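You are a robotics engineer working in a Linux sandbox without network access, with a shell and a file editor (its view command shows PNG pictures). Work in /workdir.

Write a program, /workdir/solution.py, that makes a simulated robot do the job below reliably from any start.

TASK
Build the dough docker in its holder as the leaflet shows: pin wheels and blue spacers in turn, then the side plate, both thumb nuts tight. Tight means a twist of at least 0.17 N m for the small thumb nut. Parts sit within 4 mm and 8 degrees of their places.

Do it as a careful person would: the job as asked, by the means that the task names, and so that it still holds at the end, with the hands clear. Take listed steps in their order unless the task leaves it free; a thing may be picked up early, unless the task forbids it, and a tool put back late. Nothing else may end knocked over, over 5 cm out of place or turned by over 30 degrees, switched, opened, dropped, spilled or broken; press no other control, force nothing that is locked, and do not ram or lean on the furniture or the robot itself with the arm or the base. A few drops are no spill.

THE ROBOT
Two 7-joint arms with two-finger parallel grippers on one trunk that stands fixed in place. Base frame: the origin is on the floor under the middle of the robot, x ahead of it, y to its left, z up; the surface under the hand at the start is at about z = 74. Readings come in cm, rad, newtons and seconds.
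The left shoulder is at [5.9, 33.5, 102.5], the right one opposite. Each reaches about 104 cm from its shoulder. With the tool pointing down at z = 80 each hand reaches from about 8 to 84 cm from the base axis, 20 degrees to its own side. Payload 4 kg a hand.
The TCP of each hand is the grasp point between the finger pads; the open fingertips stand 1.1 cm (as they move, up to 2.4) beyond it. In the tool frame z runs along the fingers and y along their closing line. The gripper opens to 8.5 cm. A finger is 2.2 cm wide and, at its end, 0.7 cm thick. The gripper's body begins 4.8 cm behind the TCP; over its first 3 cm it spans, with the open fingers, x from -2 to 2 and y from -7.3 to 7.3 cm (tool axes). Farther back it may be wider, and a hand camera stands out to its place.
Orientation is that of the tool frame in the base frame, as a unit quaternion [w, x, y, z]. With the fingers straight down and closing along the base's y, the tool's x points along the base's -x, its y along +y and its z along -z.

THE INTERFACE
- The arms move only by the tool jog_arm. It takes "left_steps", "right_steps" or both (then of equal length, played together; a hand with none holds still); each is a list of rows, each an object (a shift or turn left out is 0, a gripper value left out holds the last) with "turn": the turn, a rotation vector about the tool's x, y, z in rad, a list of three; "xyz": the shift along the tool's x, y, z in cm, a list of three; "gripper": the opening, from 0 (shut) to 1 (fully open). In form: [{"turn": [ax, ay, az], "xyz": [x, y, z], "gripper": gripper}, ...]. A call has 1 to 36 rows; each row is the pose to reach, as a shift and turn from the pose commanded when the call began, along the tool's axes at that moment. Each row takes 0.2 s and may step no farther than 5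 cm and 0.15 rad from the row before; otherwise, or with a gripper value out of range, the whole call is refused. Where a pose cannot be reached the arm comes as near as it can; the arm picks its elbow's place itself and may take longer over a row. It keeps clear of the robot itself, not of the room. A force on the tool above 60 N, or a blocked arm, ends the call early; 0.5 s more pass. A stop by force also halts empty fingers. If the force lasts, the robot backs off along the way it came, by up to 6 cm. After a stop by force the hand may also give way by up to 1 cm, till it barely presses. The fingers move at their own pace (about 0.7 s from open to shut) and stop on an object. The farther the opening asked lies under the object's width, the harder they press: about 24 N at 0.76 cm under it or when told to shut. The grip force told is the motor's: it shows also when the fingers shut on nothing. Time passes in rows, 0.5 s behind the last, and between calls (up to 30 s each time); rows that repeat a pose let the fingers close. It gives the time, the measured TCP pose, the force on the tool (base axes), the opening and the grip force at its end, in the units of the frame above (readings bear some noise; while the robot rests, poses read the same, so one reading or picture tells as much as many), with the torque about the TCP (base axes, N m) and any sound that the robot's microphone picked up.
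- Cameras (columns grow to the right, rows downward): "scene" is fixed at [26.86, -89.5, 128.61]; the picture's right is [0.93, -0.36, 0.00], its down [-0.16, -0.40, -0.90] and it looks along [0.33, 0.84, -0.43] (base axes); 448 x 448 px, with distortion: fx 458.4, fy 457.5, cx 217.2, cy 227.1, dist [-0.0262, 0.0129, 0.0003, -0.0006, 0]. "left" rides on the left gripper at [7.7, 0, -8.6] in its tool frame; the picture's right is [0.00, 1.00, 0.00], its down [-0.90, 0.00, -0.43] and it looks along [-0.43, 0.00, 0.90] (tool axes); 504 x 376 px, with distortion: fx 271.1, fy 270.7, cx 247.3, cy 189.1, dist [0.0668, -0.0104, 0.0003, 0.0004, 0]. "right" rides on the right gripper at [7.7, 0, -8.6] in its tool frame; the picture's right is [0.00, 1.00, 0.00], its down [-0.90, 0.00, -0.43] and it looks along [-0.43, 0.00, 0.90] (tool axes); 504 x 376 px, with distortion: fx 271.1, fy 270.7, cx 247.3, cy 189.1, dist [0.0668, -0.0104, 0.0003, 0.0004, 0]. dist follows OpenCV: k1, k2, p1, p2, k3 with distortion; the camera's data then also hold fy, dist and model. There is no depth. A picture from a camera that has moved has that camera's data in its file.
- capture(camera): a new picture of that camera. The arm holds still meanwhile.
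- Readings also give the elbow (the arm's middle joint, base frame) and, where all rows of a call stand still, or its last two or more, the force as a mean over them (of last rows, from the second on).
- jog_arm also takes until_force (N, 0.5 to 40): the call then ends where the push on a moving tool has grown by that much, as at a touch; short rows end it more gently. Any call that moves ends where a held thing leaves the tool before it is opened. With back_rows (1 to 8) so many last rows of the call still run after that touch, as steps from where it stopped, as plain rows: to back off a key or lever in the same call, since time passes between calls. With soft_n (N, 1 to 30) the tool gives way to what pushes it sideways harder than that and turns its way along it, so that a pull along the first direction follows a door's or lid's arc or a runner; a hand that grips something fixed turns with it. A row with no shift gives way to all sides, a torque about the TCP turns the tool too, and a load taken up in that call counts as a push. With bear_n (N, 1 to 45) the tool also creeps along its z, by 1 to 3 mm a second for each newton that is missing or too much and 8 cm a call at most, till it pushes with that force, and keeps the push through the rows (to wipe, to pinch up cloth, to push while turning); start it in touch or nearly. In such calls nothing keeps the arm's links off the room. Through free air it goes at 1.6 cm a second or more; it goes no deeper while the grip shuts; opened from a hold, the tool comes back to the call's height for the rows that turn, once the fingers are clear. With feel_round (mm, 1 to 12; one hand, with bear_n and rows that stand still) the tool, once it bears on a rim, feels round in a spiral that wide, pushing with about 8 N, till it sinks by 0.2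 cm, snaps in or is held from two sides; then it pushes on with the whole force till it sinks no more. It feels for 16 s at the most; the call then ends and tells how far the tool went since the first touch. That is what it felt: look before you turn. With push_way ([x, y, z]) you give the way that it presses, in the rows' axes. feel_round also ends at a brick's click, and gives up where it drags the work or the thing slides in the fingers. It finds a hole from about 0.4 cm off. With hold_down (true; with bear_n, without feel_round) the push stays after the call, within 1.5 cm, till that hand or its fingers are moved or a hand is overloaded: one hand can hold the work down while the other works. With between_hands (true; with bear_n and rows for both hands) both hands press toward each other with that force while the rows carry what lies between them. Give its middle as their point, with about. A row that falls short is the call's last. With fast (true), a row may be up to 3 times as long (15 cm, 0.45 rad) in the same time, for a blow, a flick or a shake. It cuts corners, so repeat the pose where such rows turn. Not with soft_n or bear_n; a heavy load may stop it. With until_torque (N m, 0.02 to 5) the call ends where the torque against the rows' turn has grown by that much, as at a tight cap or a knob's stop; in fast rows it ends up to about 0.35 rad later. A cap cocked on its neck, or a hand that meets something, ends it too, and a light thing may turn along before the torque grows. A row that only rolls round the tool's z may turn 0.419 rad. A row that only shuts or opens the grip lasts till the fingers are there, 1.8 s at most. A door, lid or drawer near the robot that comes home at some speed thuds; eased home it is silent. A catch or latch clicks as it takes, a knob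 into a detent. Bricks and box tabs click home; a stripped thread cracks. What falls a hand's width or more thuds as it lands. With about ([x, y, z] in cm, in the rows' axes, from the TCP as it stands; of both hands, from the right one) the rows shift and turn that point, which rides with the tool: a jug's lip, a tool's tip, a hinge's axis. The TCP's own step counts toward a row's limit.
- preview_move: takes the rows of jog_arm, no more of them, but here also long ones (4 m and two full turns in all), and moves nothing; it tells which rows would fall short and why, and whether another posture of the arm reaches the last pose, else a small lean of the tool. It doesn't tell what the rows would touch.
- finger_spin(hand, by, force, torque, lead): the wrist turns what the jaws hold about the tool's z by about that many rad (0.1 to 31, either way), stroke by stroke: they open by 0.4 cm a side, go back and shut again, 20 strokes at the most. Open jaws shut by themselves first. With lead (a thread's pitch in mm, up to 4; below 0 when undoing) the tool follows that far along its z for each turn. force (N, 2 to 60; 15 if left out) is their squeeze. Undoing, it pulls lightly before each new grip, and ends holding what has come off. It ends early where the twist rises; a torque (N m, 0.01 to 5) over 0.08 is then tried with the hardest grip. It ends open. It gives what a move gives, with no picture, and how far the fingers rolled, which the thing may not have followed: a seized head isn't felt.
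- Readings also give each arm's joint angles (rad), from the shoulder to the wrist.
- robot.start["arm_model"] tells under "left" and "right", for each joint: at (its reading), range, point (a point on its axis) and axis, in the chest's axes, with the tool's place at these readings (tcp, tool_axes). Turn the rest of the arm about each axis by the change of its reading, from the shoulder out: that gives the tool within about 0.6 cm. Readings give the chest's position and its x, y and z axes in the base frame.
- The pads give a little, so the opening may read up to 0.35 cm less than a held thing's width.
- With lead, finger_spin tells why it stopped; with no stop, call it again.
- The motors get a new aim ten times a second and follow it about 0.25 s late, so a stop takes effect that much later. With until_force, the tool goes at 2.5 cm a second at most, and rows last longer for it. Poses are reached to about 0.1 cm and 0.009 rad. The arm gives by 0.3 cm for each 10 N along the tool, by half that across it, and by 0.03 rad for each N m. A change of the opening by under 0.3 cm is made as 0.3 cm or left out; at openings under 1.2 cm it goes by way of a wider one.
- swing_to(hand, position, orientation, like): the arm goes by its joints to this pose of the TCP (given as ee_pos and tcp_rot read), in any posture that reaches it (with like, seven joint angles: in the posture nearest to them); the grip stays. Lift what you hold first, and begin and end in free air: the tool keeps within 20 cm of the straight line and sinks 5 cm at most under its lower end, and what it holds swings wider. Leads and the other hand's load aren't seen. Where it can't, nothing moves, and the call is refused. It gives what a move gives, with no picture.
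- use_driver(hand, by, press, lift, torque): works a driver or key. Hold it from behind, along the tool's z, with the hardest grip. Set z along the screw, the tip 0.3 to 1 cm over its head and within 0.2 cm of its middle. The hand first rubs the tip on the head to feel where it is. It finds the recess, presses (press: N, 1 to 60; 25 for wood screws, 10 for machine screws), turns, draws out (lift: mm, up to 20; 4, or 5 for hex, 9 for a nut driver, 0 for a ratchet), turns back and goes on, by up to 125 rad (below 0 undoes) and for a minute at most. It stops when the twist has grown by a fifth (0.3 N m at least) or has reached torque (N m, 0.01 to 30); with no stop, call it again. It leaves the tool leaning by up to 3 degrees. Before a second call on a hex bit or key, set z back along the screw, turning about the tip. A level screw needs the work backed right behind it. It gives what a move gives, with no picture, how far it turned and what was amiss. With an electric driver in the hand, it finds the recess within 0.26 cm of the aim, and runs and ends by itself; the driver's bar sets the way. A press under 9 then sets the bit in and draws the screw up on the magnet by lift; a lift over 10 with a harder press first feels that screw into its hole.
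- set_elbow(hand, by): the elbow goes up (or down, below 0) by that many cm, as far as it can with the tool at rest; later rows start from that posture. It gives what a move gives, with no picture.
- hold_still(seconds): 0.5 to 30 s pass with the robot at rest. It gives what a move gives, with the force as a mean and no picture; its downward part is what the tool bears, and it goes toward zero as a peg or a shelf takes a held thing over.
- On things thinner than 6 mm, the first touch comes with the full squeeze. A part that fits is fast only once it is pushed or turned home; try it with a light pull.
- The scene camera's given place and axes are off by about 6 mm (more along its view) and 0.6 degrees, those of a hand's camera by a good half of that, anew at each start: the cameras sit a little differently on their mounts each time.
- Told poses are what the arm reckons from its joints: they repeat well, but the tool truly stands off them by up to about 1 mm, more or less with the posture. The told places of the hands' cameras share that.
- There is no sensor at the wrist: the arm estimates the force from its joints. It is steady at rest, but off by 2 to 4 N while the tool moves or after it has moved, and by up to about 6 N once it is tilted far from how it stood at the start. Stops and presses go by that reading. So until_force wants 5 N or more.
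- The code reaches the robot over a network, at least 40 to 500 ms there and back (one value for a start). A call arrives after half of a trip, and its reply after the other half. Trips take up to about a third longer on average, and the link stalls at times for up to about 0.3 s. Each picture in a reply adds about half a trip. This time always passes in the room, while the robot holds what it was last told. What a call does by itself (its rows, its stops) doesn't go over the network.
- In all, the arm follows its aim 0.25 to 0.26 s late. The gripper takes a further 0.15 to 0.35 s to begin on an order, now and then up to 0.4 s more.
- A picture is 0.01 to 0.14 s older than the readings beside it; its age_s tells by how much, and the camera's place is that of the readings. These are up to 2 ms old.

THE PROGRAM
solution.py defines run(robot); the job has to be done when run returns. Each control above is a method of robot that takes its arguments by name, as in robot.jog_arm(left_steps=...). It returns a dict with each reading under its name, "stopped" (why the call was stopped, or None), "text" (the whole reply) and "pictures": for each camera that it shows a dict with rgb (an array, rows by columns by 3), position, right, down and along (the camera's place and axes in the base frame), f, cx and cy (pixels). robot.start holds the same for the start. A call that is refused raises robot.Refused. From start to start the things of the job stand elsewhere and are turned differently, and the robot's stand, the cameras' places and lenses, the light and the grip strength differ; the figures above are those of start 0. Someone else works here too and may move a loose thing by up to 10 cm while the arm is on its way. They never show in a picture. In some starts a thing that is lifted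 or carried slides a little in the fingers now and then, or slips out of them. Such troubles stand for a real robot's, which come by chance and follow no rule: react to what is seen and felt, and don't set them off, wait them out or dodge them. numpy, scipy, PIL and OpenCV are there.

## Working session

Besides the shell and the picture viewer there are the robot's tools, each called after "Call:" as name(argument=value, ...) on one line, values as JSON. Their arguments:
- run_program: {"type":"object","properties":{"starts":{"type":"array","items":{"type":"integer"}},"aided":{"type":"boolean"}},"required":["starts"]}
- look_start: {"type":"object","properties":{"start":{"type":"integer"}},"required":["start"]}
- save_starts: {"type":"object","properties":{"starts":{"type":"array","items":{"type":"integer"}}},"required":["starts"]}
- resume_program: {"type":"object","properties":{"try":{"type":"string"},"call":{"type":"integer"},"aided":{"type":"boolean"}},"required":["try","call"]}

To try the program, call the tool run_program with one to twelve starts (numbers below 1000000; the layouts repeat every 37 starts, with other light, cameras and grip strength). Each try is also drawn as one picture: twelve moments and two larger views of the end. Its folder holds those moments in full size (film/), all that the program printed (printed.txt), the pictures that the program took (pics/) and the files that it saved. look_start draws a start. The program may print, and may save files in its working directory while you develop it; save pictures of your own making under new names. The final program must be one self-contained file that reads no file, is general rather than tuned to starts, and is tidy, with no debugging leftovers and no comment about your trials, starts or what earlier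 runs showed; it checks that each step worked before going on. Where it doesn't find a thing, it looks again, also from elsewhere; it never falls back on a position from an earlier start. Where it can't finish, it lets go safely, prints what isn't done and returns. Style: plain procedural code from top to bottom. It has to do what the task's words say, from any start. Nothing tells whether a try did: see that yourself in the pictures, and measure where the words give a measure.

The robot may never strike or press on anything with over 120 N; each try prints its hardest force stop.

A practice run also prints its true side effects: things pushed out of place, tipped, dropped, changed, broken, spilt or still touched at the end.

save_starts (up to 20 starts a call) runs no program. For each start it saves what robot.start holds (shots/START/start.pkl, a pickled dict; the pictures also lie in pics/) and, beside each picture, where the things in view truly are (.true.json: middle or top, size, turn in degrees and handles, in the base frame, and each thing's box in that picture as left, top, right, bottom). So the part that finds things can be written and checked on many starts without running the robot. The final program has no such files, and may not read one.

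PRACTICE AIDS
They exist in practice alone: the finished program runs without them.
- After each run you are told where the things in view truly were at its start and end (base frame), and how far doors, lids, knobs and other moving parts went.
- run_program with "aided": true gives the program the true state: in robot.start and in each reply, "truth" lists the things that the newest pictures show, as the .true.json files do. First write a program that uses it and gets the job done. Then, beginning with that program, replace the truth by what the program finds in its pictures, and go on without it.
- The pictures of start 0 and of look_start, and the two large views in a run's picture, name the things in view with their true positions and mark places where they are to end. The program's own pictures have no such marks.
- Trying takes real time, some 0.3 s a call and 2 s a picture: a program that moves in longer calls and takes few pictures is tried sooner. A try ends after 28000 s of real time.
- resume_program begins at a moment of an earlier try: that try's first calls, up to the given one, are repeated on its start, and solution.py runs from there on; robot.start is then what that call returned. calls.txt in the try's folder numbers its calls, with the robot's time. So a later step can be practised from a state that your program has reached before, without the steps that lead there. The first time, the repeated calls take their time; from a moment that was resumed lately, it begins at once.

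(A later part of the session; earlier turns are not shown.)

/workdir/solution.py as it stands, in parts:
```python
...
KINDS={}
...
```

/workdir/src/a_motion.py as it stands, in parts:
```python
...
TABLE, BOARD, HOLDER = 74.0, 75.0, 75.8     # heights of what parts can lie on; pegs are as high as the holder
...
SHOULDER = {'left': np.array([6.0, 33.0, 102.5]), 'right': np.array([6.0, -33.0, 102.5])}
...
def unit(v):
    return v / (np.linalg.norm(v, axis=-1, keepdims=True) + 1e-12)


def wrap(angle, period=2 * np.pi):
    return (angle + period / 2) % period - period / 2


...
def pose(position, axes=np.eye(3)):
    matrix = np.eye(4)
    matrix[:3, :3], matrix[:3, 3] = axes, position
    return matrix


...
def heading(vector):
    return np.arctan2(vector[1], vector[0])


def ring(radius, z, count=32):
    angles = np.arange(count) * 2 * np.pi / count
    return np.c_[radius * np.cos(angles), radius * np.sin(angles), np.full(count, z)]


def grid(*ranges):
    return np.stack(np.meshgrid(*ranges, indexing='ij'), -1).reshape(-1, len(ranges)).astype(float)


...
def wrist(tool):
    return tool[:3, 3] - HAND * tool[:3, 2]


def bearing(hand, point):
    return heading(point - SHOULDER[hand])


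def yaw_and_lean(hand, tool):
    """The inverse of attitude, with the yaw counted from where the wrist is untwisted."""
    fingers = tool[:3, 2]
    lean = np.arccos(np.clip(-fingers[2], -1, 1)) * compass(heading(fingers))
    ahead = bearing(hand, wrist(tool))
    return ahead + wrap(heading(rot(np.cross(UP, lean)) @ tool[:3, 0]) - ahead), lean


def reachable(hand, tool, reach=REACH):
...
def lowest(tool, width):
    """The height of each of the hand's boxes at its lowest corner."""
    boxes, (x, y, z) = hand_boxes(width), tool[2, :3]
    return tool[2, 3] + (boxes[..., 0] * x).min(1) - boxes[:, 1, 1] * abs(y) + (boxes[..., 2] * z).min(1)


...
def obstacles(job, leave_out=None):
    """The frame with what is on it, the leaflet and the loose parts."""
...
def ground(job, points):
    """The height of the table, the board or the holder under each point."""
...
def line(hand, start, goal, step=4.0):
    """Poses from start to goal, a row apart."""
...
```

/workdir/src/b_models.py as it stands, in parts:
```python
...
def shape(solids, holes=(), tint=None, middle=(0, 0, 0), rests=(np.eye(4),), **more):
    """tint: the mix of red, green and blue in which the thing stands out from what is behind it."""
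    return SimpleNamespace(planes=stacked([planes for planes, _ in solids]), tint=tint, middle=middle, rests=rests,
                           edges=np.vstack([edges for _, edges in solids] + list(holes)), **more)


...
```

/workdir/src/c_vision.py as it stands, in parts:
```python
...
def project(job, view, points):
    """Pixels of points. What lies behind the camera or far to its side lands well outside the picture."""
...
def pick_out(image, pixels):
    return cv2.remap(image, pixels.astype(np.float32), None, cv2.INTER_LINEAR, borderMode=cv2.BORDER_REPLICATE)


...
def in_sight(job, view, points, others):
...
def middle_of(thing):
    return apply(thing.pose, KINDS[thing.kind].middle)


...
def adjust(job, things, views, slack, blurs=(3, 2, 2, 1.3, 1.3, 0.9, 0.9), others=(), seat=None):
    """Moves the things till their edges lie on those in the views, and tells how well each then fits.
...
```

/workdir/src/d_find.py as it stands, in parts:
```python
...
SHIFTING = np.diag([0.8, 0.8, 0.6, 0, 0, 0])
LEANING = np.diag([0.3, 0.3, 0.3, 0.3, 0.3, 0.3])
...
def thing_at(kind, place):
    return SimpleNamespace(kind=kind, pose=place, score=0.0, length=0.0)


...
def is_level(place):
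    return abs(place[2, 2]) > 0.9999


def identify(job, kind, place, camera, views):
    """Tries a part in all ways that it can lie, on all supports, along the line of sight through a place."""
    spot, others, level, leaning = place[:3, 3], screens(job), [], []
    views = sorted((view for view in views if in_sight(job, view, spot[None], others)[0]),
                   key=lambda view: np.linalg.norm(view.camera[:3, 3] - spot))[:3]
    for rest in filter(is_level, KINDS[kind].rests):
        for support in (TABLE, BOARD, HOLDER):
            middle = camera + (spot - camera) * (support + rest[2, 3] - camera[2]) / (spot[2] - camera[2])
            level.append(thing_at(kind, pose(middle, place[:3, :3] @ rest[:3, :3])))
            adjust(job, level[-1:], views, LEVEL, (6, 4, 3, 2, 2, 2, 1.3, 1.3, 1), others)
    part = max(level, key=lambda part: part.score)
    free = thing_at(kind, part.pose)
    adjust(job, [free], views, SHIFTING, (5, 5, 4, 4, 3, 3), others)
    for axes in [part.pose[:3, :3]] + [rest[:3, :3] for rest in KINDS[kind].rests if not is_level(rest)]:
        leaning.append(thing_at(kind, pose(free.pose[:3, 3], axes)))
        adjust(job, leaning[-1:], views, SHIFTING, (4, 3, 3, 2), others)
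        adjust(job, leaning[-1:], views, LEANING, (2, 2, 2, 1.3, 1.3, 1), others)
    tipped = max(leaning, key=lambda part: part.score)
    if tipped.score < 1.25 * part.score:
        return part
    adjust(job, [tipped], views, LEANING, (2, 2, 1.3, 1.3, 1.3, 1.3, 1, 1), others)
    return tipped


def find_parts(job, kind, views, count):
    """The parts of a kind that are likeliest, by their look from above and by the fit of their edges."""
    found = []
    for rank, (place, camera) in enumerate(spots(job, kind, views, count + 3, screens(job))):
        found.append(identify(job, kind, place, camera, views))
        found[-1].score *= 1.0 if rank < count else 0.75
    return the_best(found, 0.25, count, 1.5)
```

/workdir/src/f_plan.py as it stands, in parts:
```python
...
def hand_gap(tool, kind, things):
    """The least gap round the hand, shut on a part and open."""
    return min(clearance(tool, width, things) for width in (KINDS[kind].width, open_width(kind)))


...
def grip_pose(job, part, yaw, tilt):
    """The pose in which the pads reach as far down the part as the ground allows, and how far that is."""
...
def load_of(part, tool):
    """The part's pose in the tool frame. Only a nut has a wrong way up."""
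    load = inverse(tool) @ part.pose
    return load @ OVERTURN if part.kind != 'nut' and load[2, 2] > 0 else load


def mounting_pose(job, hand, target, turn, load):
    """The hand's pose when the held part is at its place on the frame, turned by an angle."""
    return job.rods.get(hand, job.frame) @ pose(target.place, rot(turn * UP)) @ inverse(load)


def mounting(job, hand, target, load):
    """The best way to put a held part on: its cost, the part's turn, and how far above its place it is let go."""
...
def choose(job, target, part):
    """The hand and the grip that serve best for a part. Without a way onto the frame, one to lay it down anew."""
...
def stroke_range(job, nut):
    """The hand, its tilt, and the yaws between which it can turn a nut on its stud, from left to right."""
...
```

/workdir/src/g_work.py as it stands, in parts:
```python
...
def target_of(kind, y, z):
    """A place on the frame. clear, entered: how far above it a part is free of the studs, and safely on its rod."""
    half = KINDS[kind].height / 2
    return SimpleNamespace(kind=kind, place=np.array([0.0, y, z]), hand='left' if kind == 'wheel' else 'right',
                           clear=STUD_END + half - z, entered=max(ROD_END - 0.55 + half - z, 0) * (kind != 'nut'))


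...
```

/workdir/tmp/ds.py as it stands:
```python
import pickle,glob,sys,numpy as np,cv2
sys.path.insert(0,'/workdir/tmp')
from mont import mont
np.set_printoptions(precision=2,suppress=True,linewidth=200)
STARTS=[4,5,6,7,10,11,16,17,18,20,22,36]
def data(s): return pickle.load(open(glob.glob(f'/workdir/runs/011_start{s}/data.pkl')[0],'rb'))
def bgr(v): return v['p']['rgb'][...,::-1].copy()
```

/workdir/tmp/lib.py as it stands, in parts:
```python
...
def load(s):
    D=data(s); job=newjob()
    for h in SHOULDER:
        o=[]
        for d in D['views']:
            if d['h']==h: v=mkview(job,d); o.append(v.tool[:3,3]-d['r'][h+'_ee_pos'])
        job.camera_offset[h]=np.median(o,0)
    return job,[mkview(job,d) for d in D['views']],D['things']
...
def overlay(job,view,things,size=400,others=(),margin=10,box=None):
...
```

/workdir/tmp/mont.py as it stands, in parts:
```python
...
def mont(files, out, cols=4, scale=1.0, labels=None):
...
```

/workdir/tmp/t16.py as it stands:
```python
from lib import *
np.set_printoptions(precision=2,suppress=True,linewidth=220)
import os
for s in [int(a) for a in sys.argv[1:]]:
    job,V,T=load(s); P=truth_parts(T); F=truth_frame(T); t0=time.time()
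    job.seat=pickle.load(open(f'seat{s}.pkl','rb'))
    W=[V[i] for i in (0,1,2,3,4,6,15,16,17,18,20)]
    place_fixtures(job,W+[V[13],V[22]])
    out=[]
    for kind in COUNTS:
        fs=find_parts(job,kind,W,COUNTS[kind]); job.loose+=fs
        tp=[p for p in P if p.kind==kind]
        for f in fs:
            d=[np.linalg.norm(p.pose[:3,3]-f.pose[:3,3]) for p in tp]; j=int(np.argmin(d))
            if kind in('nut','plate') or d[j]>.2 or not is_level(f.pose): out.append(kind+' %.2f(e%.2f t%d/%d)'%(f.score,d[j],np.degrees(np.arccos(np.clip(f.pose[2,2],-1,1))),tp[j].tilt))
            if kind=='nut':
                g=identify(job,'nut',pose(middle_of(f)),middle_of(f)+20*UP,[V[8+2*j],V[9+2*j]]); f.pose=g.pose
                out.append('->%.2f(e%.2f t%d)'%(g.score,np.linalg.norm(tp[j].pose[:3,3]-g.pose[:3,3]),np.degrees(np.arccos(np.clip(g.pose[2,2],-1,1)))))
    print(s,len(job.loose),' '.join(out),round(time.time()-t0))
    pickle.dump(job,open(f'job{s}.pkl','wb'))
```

```bash
cd /workdir; python3 - <<'E'
p='src/d_find.py'; s=open(p).read()
a=s.index("    free = thing_at(kind, part.pose)"); b=s.index("def find_parts")
s=s[:a]+'''    tipped = thing_at(kind, part.pose)
    adjust(job, [tipped], views, SHIFTING, (5, 5, 4, 4, 3, 3), others)
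    for middle in (tipped.pose[:3, 3], spot):
        for axes in [part.pose[:3, :3]] + [rest[:3, :3] for rest in KINDS[kind].rests if not is_level(rest)]:
            leaning.append(thing_at(kind, pose(middle, axes)))
            adjust(job, leaning[-1:], views, SHIFTING, (4, 3, 3, 2), others)
            adjust(job, leaning[-1:], views, LEANING, (2, 2, 2, 1.3, 1.3, 1), others)
        tipped = max(leaning, key=lambda part: part.score)
        if part.score > 0.55:
            break
    adjust(job, [tipped], views, LEANING, (2, 2, 1.3, 1.3, 1.3, 1.3, 1, 1), others)
    return tipped if tipped.score > 1.25 * part.score else part


'''+s[b:]
open(p,'w').write(s)
E
cd tmp; cat > t17.py <<'E'
from lib import *
np.set_printoptions(precision=2,suppress=True,linewidth=220)
for s in [int(a) for a in sys.argv[1:]]:
    job=pickle.load(open(f'job{s}.pkl','rb')); t0=time.time(); out=[]
    print('==',s,'axle',job.frame[:2,3])
    for kind,y,z in ORDER:
        tg=target_of(kind,y,z)
        part=sorted((p for p in job.loose if p.kind==kind),key=lambda p:np.linalg.norm(middle_of(p)-SHOULDER[tg.hand]))[0]
        c=choose(job,tg,part)
        if c is None: out.append(kind+' NONE'); job.loose.remove(part); continue
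        cost,hand,tool=c; load=load_of(part,tool); job.loose.remove(part)
        w=mounting(job,hand,tg,load)
        def d(t): 
            yaw,lean=yaw_and_lean(hand,t); return 't%.1f/%.1f'%(np.arcsin(t[2,0]),yaw-bearing(hand,wrist(t)))
        if w is None: out.append(f'{kind[0]}{hand[0]} {d(tool)} NOWAY')
        else: out.append(f'{kind[0]}{hand[0]} c{cost:.1f} {d(tool)}>{d(mounting_pose(job,hand,tg,w[1],load))} r{w[2]:.1f}')
        part.pose=job.frame@pose(tg.place); job.built.append(part)
        if kind=='nut':
            part.pose[2,3]=NUT_SEAT; r=stroke_range(job,part); out.append('stroke '+(str(r) if r is None else f'{r[0]} {r[1]} {r[2]-r[3]:.1f}'))
    print(' | '.join(out[k] for k in (0,1,2,4,10,11))); print('   ',' | '.join(out[12:]),round(time.time()-t0))
E
(python3 t17.py 4 5 6 7 10 11 > o1.txt 2>&1 &  python3 t17.py 16 17 18 20 22 36 > o2.txt 2>&1; wait); cat o1.txt o2.txt
```

```text
== 4 axle [74.49 -9.01]
Traceback (most recent call last):
  File "/workdir/tmp/t17.py", line 11, in <module>
    cost,hand,tool=c; load=load_of(part,tool); job.loose.remove(part)
                                               ~~~~~~~~~~~~~~~~^^^^^^
ValueError: The truth value of an array with more than one element is ambiguous. Use a.any() or a.all()
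== 16 axle [ 74.42 -14.03]
Traceback (most recent call last):
  File "/workdir/tmp/t17.py", line 11, in <module>
    cost,hand,tool=c; load=load_of(part,tool); job.loose.remove(part)
                                               ~~~~~~~~~~~~~~~~^^^^^^
ValueError: The truth value of an array with more than one element is ambiguous. Use a.any() or a.all()
```

```bash
cd /workdir; sed -i 's/    job.loose.remove(part)/    job.loose = [other for other in job.loose if other is not part]/' src/g_work.py; cd tmp; sed -i 's/job.loose.remove(part)/job.loose=[o for o in job.loose if o is not part]/g' t17.py; (python3 t17.py 4 5 6 7 10 11 > o1.txt 2>&1 &  python3 t17.py 16 17 18 20 22 36 > o2.txt 2>&1; wait); cat o1.txt o2.txt
```

```text
== 4 axle [74.49 -9.01]
wr c0.6 t0.7/-0.0>t0.7/0.3 r1.7 | sr c0.1 t0.7/0.4>t0.7/-0.1 r1.1 | wr c0.5 t0.7/0.2>t0.7/0.3 r0.2 | wl c0.5 t0.7/0.1>t0.7/-1.0 r7.2 | wl c0.1 t0.7/-0.1>t0.7/-0.7 r1.8 | sr c0.8 t0.6/0.1>t0.6/0.3 r0.7
    pr c0.5 t0.5/-0.2>t0.5/-0.5 r0.0 | nr c0.0 t0.7/-0.1>t0.7/-0.1 r0.0 | stroke right 0.25 1.8 | nr c0.1 t0.7/-0.2>t0.7/0.2 r0.0 | stroke right 0.35 1.8 11
== 5 axle [ 59.46 -14.02]
wl c0.4 t0.7/-0.1>t0.7/1.5 r1.7 | sr c0.1 t0.7/0.4>t0.7/-0.1 r1.1 | wl c0.3 t0.7/0.2>t0.7/1.5 r0.2 | wl c0.3 t0.7/0.4>t0.7/1.5 r0.2 | wl c0.1 t0.7/0.0>t0.7/-0.5 r1.8 | sr c0.8 t0.6/-0.1>t0.6/0.3 r0.7
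    pr c0.5 t0.5/0.1>t0.5/-0.5 r0.0 | nr c0.3 t0.6/-1.8>t0.6/-0.1 r0.0 | stroke right 0.0 4.6 | nr c0.0 t0.7/-0.2>t0.7/0.2 r0.0 | stroke right 0.0 4.6 17
== 6 axle [59.51 -4.06]
wl c0.4 t0.7/-1.1>t0.7/1.5 r1.7 | sr c0.1 t0.7/-0.0>t0.7/0.0 r1.1 | wl c0.3 t0.7/1.2>t0.7/1.5 r0.2 | wl c0.3 t0.6/-0.8>t0.6/1.4 r0.2 | wl c0.1 t0.7/-0.1>t0.7/-0.6 r1.8 | sr c0.7 t0.6/0.2>t0.6/0.0 r0.7
    pr c0.5 t0.5/0.2>t0.5/-0.7 r0.0 | nr c0.1 t0.6/-1.1>t0.6/0.0 r0.0 | stroke right 0.0 4.6 | nr c0.0 t0.7/-0.2>t0.7/-0.1 r0.0 | stroke right 0.0 4.6 21
== 7 axle [ 64.53 -19.  ]
wr c0.6 t0.7/0.3>t0.7/0.4 r1.7 | sr c0.1 t0.7/-0.3>t0.7/0.0 r1.1 | wr c0.6 t0.7/-0.1>t0.7/0.4 r0.2 | wl c0.4 t0.6/-0.2>t0.6/-0.7 r6.7 | wl c0.1 t0.7/-0.2>t0.7/-0.4 r1.8 | sr c0.8 t0.6/-0.1>t0.6/0.4 r0.7
    pr c0.5 t0.5/0.0>t0.5/-0.4 r0.0 | nr c0.2 t0.5/-0.7>t0.5/0.0 r0.0 | stroke right 0.0 4.6 | nr c0.1 t0.6/-0.4>t0.6/-0.1 r0.0 | stroke right 0.0 4.6 15
== 10 axle [ 74.52 -23.99]
wr c0.6 t0.7/-0.2>t0.7/0.6 r1.7 | sr c0.1 t0.7/0.1>t0.7/0.2 r1.1 | wr c0.6 t0.7/0.1>t0.7/0.6 r0.2 | wr c0.9 t0.8/-0.4>t0.8/0.6 r0.2 | wr c0.6 t0.7/0.2>t0.7/0.6 r0.2 | sr c0.8 t0.6/-0.2>t0.6/0.5 r0.7
    pr c0.5 t0.5/-0.1>t0.5/-0.2 r0.0 | nr c0.0 t0.7/0.3>t0.7/-0.2 r0.0 | stroke right 0.15 2.6 | nr c0.0 t0.7/0.2>t0.7/0.1 r0.0 | stroke right 0.15 2.2 8
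== 11 axle [ 54.39 -19.05]
wl c0.5 t0.7/-0.9>t0.7/1.6 r1.7 | sr c0.1 t0.7/-0.4>t0.7/-0.0 r1.1 | wl c0.4 t0.7/0.5>t0.7/1.6 r0.2 | wl c0.4 t0.6/0.1>t0.6/-0.6 r6.7 | wl c0.1 t0.7/-0.3>t0.7/-0.3 r1.8 | sr c0.8 t0.6/-0.1>t0.6/0.4 r0.7
    pr c0.5 t0.5/0.5>t0.5/-0.5 r0.0 | nut NONE | nr c0.0 t0.7/0.1>t0.7/-0.2 r0.0 | stroke right 0.0 4.6 20
== 16 axle [ 74.42 -14.03]
wr c0.6 t0.7/-0.0>t0.7/0.4 r1.7 | sr c0.1 t0.7/-0.2>t0.7/-0.0 r1.1 | wr c0.6 t0.7/0.2>t0.7/0.4 r0.2 | wl c0.6 t0.7/0.1>t0.7/-0.6 r7.7 | wl c0.1 t0.7/-0.1>t0.7/-0.6 r1.8 | sr c0.8 t0.6/0.3>t0.6/0.3 r0.7
    pr c0.5 t0.5/-0.1>t0.5/-0.4 r0.0 | nr c0.0 t0.7/-0.1>t0.7/-0.0 r0.0 | stroke right 0.25 2.2 | nut NONE 9
== 17 axle [64.46 -9.02]
wl c0.4 t0.7/-1.2>t0.7/1.4 r1.7 | sr c0.1 t0.7/-0.3>t0.7/-0.2 r1.1 | wl c0.3 t0.7/0.9>t0.7/1.4 r0.2 | wl c0.2 t0.7/0.4>t0.7/1.4 r0.2 | wl c0.1 t0.7/0.2>t0.7/-0.6 r1.8 | sr c0.7 t0.6/0.2>t0.6/0.2 r0.7
    pr c0.5 t0.5/-0.2>t0.5/-0.5 r0.0 | nr c0.1 t0.7/0.8>t0.7/-0.2 r0.0 | stroke right 0.0 4.6 | nr t0.7/1.4 NOWAY | stroke right 0.0 4.6 16
== 18 axle [ 64.49 -19.04]
wr c0.6 t0.7/-0.2>t0.7/0.4 r1.7 | sr c0.1 t0.7/0.6>t0.7/0.0 r1.1 | wr c0.6 t0.7/0.1>t0.7/0.4 r0.2 | wl c0.4 t0.6/-0.3>t0.6/-0.7 r6.7 | wl c0.1 t0.7/0.2>t0.7/-0.4 r1.8 | sr c0.8 t0.6/-0.1>t0.6/0.4 r0.7
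    pr c0.5 t0.5/0.8>t0.5/-0.4 r0.0 | nr c0.0 t0.7/0.2>t0.7/0.0 r0.0 | stroke right 0.0 4.6 | nr t0.9/1.0 NOWAY | stroke right 0.0 4.6 16
== 20 axle [ 64.49 -19.  ]
wr c0.6 t0.7/-0.1>t0.7/0.4 r1.7 | sr c0.1 t0.7/-0.3>t0.7/0.0 r1.1 | wr c0.6 t0.7/0.2>t0.7/0.4 r0.2 | wl c0.4 t0.6/-0.3>t0.6/-0.7 r6.7 | wl c0.1 t0.7/0.2>t0.7/-0.4 r1.8 | sr c0.8 t0.6/-0.1>t0.6/0.4 r0.7
    pr c0.5 t0.5/0.2>t0.5/-0.4 r0.0 | nr c0.1 t0.5/0.1>t0.5/0.0 r0.0 | stroke right 0.0 4.6 | nr c3.0 t0.2/-1.7>t-0.9/-1.3 r0.0 | stroke right 0.0 4.6 12
== 22 axle [ 69.52 -24.03]
wr c0.6 t0.7/0.3>t0.7/0.6 r1.7 | sr c0.1 t0.7/-0.3>t0.7/0.2 r1.1 | wr c0.6 t0.7/-0.1>t0.7/0.6 r0.2 | wr c0.6 t0.7/0.2>t0.7/0.6 r0.2 | wl c0.2 t0.7/-0.1>t0.7/-0.4 r1.8 | sr c0.8 t0.6/-0.1>t0.6/0.5 r0.7
    pr c0.5 t0.5/0.2>t0.5/-0.2 r0.0 | nr c0.5 t-0.5/-2.4>t0.5/-0.1 r0.0 | stroke right 0.0 4.6 | nr c0.0 t0.7/0.2>t0.7/0.1 r0.0 | stroke right 0.0 4.6 12
== 36 axle [ 64.5  -13.98]
wr c0.7 t0.7/0.0>t0.7/0.3 r1.7 | sr c0.1 t0.7/0.4>t0.7/-0.1 r1.1 | wr c0.6 t0.7/0.3>t0.7/0.3 r0.2 | wl c0.4 t0.6/-0.2>t0.6/-0.8 r6.7 | wl c0.1 t0.7/0.2>t0.7/-0.5 r1.8 | sr c0.8 t0.6/0.2>t0.6/0.3 r0.7
    pr c0.5 t0.5/-0.1>t0.5/-0.5 r0.0 | nr c0.0 t0.7/0.2>t0.7/-0.1 r0.0 | stroke right 0.0 4.6 | nr t0.8/0.3 NOWAY | stroke right 0.0 4.6 17
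```

```bash
cd /workdir/tmp; python3 t16.py 16 > o1.txt & cd /workdir/tmp; python3 t16.py 11 > o2.txt; wait; cat o1.txt o2.txt; cat > t18.py <<'E'
from lib import *
np.set_printoptions(precision=2,suppress=True,linewidth=220)
ims=[]
for s in (11,16,17,18,20,22,36):
    job=pickle.load(open(f'job{s}.pkl','rb')); _,V,T=load(s)
    part=[p for p in job.loose if p.kind=='nut' and not is_level(p.pose)][0]
    axis=part.pose[:3,2]; hand='right'
    print('==',s,part.pose[:3,3],'head toward',np.degrees(heading(axis)).round(),'tilt',np.degrees(np.arccos(axis[2])).round(),'bearing',np.degrees(bearing(hand,middle_of(part))).round(),'dist',np.linalg.norm((middle_of(part)-SHOULDER[hand])[:2]).round())
    things=obstacles(job,part); tg=target_of('nut',0,90.8)
    job.built=[thing_at(k,job.frame@pose([0,y,z])) for k,y,z in ORDER[:13]]
    for yaw in heading(axis)+np.array([0,np.pi]):
        o=[]
        for tilt in TILTS:
            tool,depth=grip_pose(job,part,yaw,tilt)
            if not reachable(hand,tool): o.append('%.1f:-'%tilt); continue
            gap=hand_gap(tool,'nut',things); low=lowest(tool,3.7)[2:].min()-ground(job,middle_of(part)+ring(9,0)).max()
            ld=load_of(part,tool); w=mounting(job,hand,tg,ld)
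            o.append('%.1f:d%.1f%s%s rel%d %s'%(tilt,depth,' GAP' if gap<.15 else '',' LOW' if low<.5 else '',np.degrees(np.arctan2(ld[0,2],-ld[2,2])),'ok%.1f'%w[0] if w else 'no'))
        print('  ',np.degrees(wrap(yaw)).round(),' | '.join(o))
    vs=sorted(V[8:12],key=lambda v:np.linalg.norm(v.camera[:3,3]-middle_of(part)))[:2]
    ims+=[overlay(job,v,[part],250,margin=45) for v in vs]
mont(ims,'a.png',6)
E
python3 t18.py
```

```text
16 15 plate 0.81(e0.17 t0/0) nut 0.79(e0.20 t0/0) ->0.68(e0.24 t0) nut 0.47(e0.18 t89/90) ->0.54(e0.33 t90) 33
11 15 plate 0.75(e0.02 t0/0) nut 0.66(e0.15 t0/0) ->0.61(e0.13 t0) nut 0.37(e0.61 t94/90) ->0.50(e0.19 t91) 37
== 11 [ 53.13 -60.73  75.26] head toward -107.0 tilt 91.0 bearing -30.0 dist 55.0
   -107.0 -0.6:d0.2 rel59 ok1.2 | -0.3:d0.2 rel73 no | 0.0:d0.1 rel91 no | 0.2:d0.1 rel102 no | 0.4:d0.1 rel113 no | 0.5:d0.1 rel119 no | 0.6:d0.1 rel125 no | 0.7:d0.1 rel131 no | 0.8:d0.1 rel136 no | 0.9:d0.2 rel142 no | 1.0:d0.2 rel148 no
   73.0 -0.6:d0.1 rel-122 no | -0.3:d0.1 rel-108 no | 0.0:d0.1 rel-91 no | 0.2:d0.2 rel-79 no | 0.4:d0.2 rel-68 no | 0.5:d0.2 rel-62 ok2.6 | 0.6:d0.2 rel-56 ok2.0 | 0.7:d0.2 rel-50 ok1.7 | 0.8:d0.1 rel-45 ok1.5 | 0.9:d0.1 rel-39 ok1.4 | 1.0:d0.1 rel-33 ok1.3
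== 16 [ 58.36 -48.44  74.95] head toward 169.0 tilt 91.0 bearing -16.0 dist 55.0
   169.0 -0.6:- | -0.3:- | 0.0:- | 0.2:- | 0.4:- | 0.5:- | 0.6:- | 0.7:- | 0.8:- | 0.9:- | 1.0:-
   -11.0 -0.6:- | -0.3:d0.7 rel-107 no | 0.0:d0.7 rel-90 no | 0.2:d0.7 rel-79 no | 0.4:d0.7 rel-67 ok2.3 | 0.5:d0.7 rel-62 ok2.7 | 0.6:d0.7 rel-56 ok2.6 | 0.7:d0.7 rel-50 ok2.6 | 0.8:d0.7 rel-44 ok2.4 | 0.9:d0.7 rel-39 ok2.0 | 1.0:d0.7 rel-33 ok1.8
== 17 [ 71.94 -19.79  75.12] head toward 76.0 tilt 93.0 bearing 11.0 dist 67.0
   76.0 -0.6:- | -0.3:- | 0.0:d-0.1 rel93 no | 0.2:d-0.1 rel104 no | 0.4:d-0.1 rel116 no | 0.5:d0.4 rel121 no | 0.6:d0.6 rel127 no | 0.7:d0.8 rel133 no | 0.8:d0.7 rel139 no | 0.9:d0.7 GAP rel144 no | 1.0:d0.7 GAP LOW rel150 no
   -104.0 -0.6:d0.7 rel-124 no | -0.3:d-0.1 rel-110 no | 0.0:d-0.1 rel-93 no | 0.2:d0.2 rel-81 no | 0.4:- | 0.5:- | 0.6:- | 0.7:- | 0.8:- | 0.9:- | 1.0:-
== 18 [ 70.79 -57.    75.15] head toward 19.0 tilt 59.0 bearing -20.0 dist 69.0
   19.0 -0.6:- | -0.3:- | 0.0:d0.1 rel58 ok0.4 | 0.2:d0.1 rel70 ok0.6 | 0.4:d0.4 rel81 no | 0.5:d0.8 rel87 no | 0.6:d0.8 rel93 no | 0.7:d0.8 rel98 no | 0.8:d0.8 rel104 no | 0.9:d0.8 rel110 no | 1.0:d0.8 rel116 no
   -161.0 -0.6:d0.8 rel-90 no | -0.3:d0.1 rel-75 no | 0.0:d0.1 rel-58 ok1.7 | 0.2:- | 0.4:- | 0.5:- | 0.6:- | 0.7:- | 0.8:- | 0.9:- | 1.0:-
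== 20 [ 59.56 -30.74  75.04] head toward 90.0 tilt 61.0 bearing 2.0 dist 54.0
   90.0 -0.6:d0.8 GAP rel29 ok0.1 | -0.3:d0.5 GAP rel44 ok0.2 | 0.0:d-0.0 rel61 ok0.5 | 0.2:d-0.0 rel72 no | 0.4:d0.3 rel84 no | 0.5:d0.8 rel89 no | 0.6:d0.7 rel95 no | 0.7:d0.8 rel101 no | 0.8:d0.8 rel107 no | 0.9:d0.8 rel112 no | 1.0:d0.8 GAP LOW rel118 no
   -90.0 -0.6:d0.7 rel-92 no | -0.3:d-0.0 rel-78 no | 0.0:d-0.0 rel-61 ok1.8 | 0.2:d0.4 rel-49 ok1.6 | 0.4:d0.6 GAP rel-38 ok1.4 | 0.5:d0.8 GAP rel-32 ok1.3 | 0.6:d0.8 GAP rel-26 ok1.2 | 0.7:d0.8 GAP rel-21 ok1.2 | 0.8:d0.8 GAP rel-15 ok1.0 | 0.9:d0.8 GAP rel-9 ok0.9 | 1.0:d0.7 GAP LOW rel-4 ok0.8
== 22 [ 56.18 -57.18  75.27] head toward -174.0 tilt 62.0 bearing -26.0 dist 56.0
   -174.0 -0.6:d0.8 rel30 ok0.1 | -0.3:d0.7 rel44 ok0.2 | 0.0:d0.2 rel62 ok0.5 | 0.2:- | 0.4:- | 0.5:- | 0.6:- | 0.7:- | 0.8:- | 0.9:- | 1.0:-
   6.0 -0.6:d0.7 rel-93 no | -0.3:d0.2 rel-79 no | 0.0:d0.2 rel-62 ok1.8 | 0.2:d0.5 rel-50 ok1.6 | 0.4:d0.8 rel-39 ok1.5 | 0.5:d0.8 rel-33 ok1.4 | 0.6:d0.8 rel-27 ok1.3 | 0.7:d0.8 rel-21 ok1.2 | 0.8:d0.8 rel-16 ok1.1 | 0.9:d0.8 rel-10 ok1.1 | 1.0:d0.7 rel-4 ok1.0
== 36 [ 72.19 -45.52  75.09] head toward -1.0 tilt 73.0 bearing -11.0 dist 67.0
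   -1.0 -0.6:- | -0.3:- | 0.0:d-0.0 rel73 no | 0.2:d-0.0 rel84 no | 0.4:d-0.0 rel96 no | 0.5:d0.5 rel101 no | 0.6:d0.7 rel107 no | 0.7:d0.8 rel113 no | 0.8:d0.8 rel119 no | 0.9:d0.7 rel124 no | 1.0:d0.8 rel130 no
   179.0 -0.6:- | -0.3:- | 0.0:- | 0.2:- | 0.4:- | 0.5:- | 0.6:- | 0.7:- | 0.8:- | 0.9:- | 1.0:-
```

View /workdir/tmp/a.png

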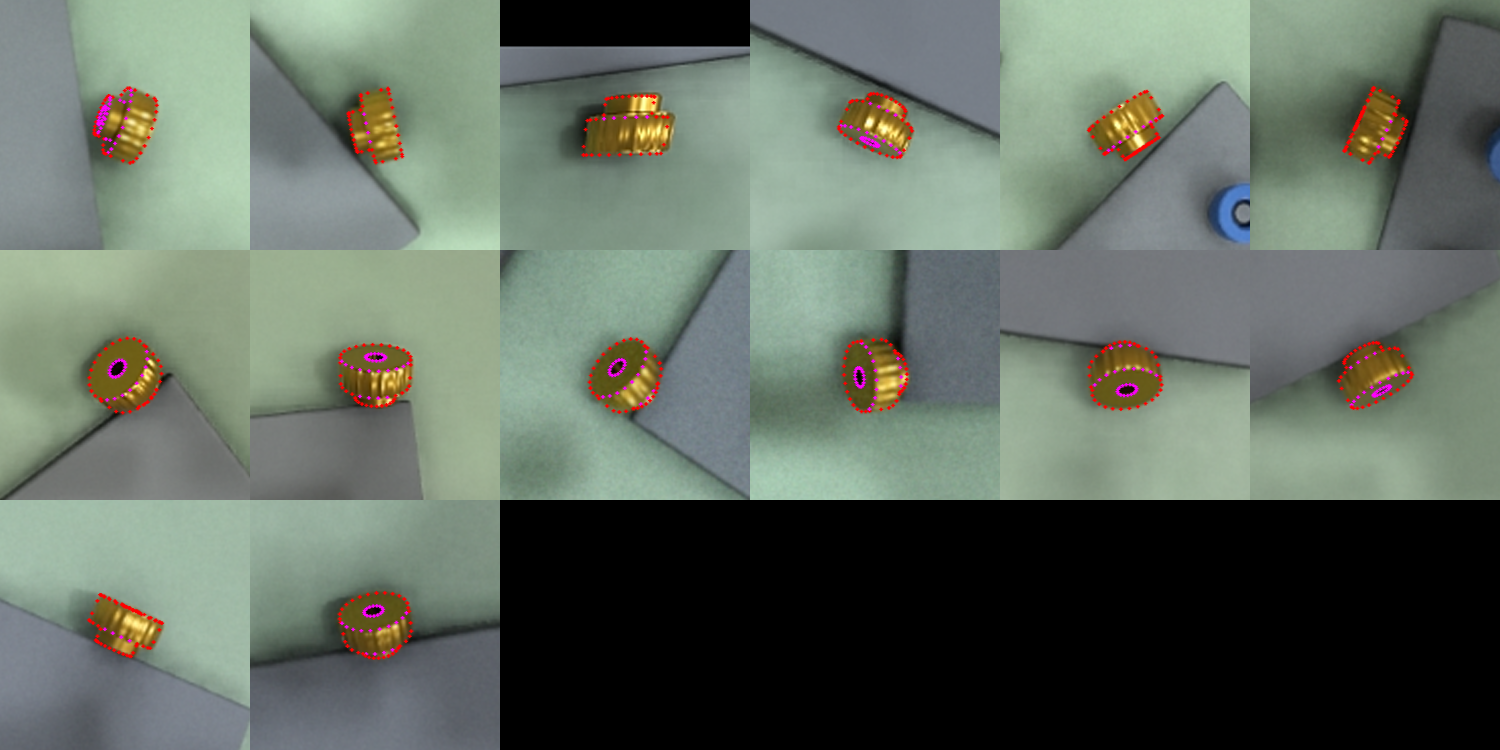

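```bash
cd /workdir/tmp; cat > t19.py <<'E'
from lib import *
ims=[]
for s in (11,4,5,10,17,36):
    job=pickle.load(open(f'job{s}.pkl','rb')); _,V,T=load(s)
    G=grid(np.arange(15,104,.25),np.arange(-78,62,.25),[TABLE]).reshape(-1,560,3)
    out=np.zeros(G.shape); best=np.zeros(G.shape[:2])
    for i in (0,1,2,3,15,16,17,5,19):
        v=V[i]; seen=in_sight(job,v,G,[]); c=pick_out(v.rgb,project(job,v,G)); w=unit(eye(job,v)[:3,3]-G)[...,2]*seen
        out[w>best]=c[w>best]; best=np.maximum(best,w)
    im=np.ascontiguousarray(out[::-1,::-1,::-1].astype(np.uint8))
    for x in (30,40,50): cv2.line(im,(0,int((104-x)*4)),(560,int((104-x)*4)),(0,0,255),1)
    ims.append(im)
mont(ims,'a.png',3,labels=(11,4,5,10,17,36))
E
python3 t19.py
```

```text
(no output)
```

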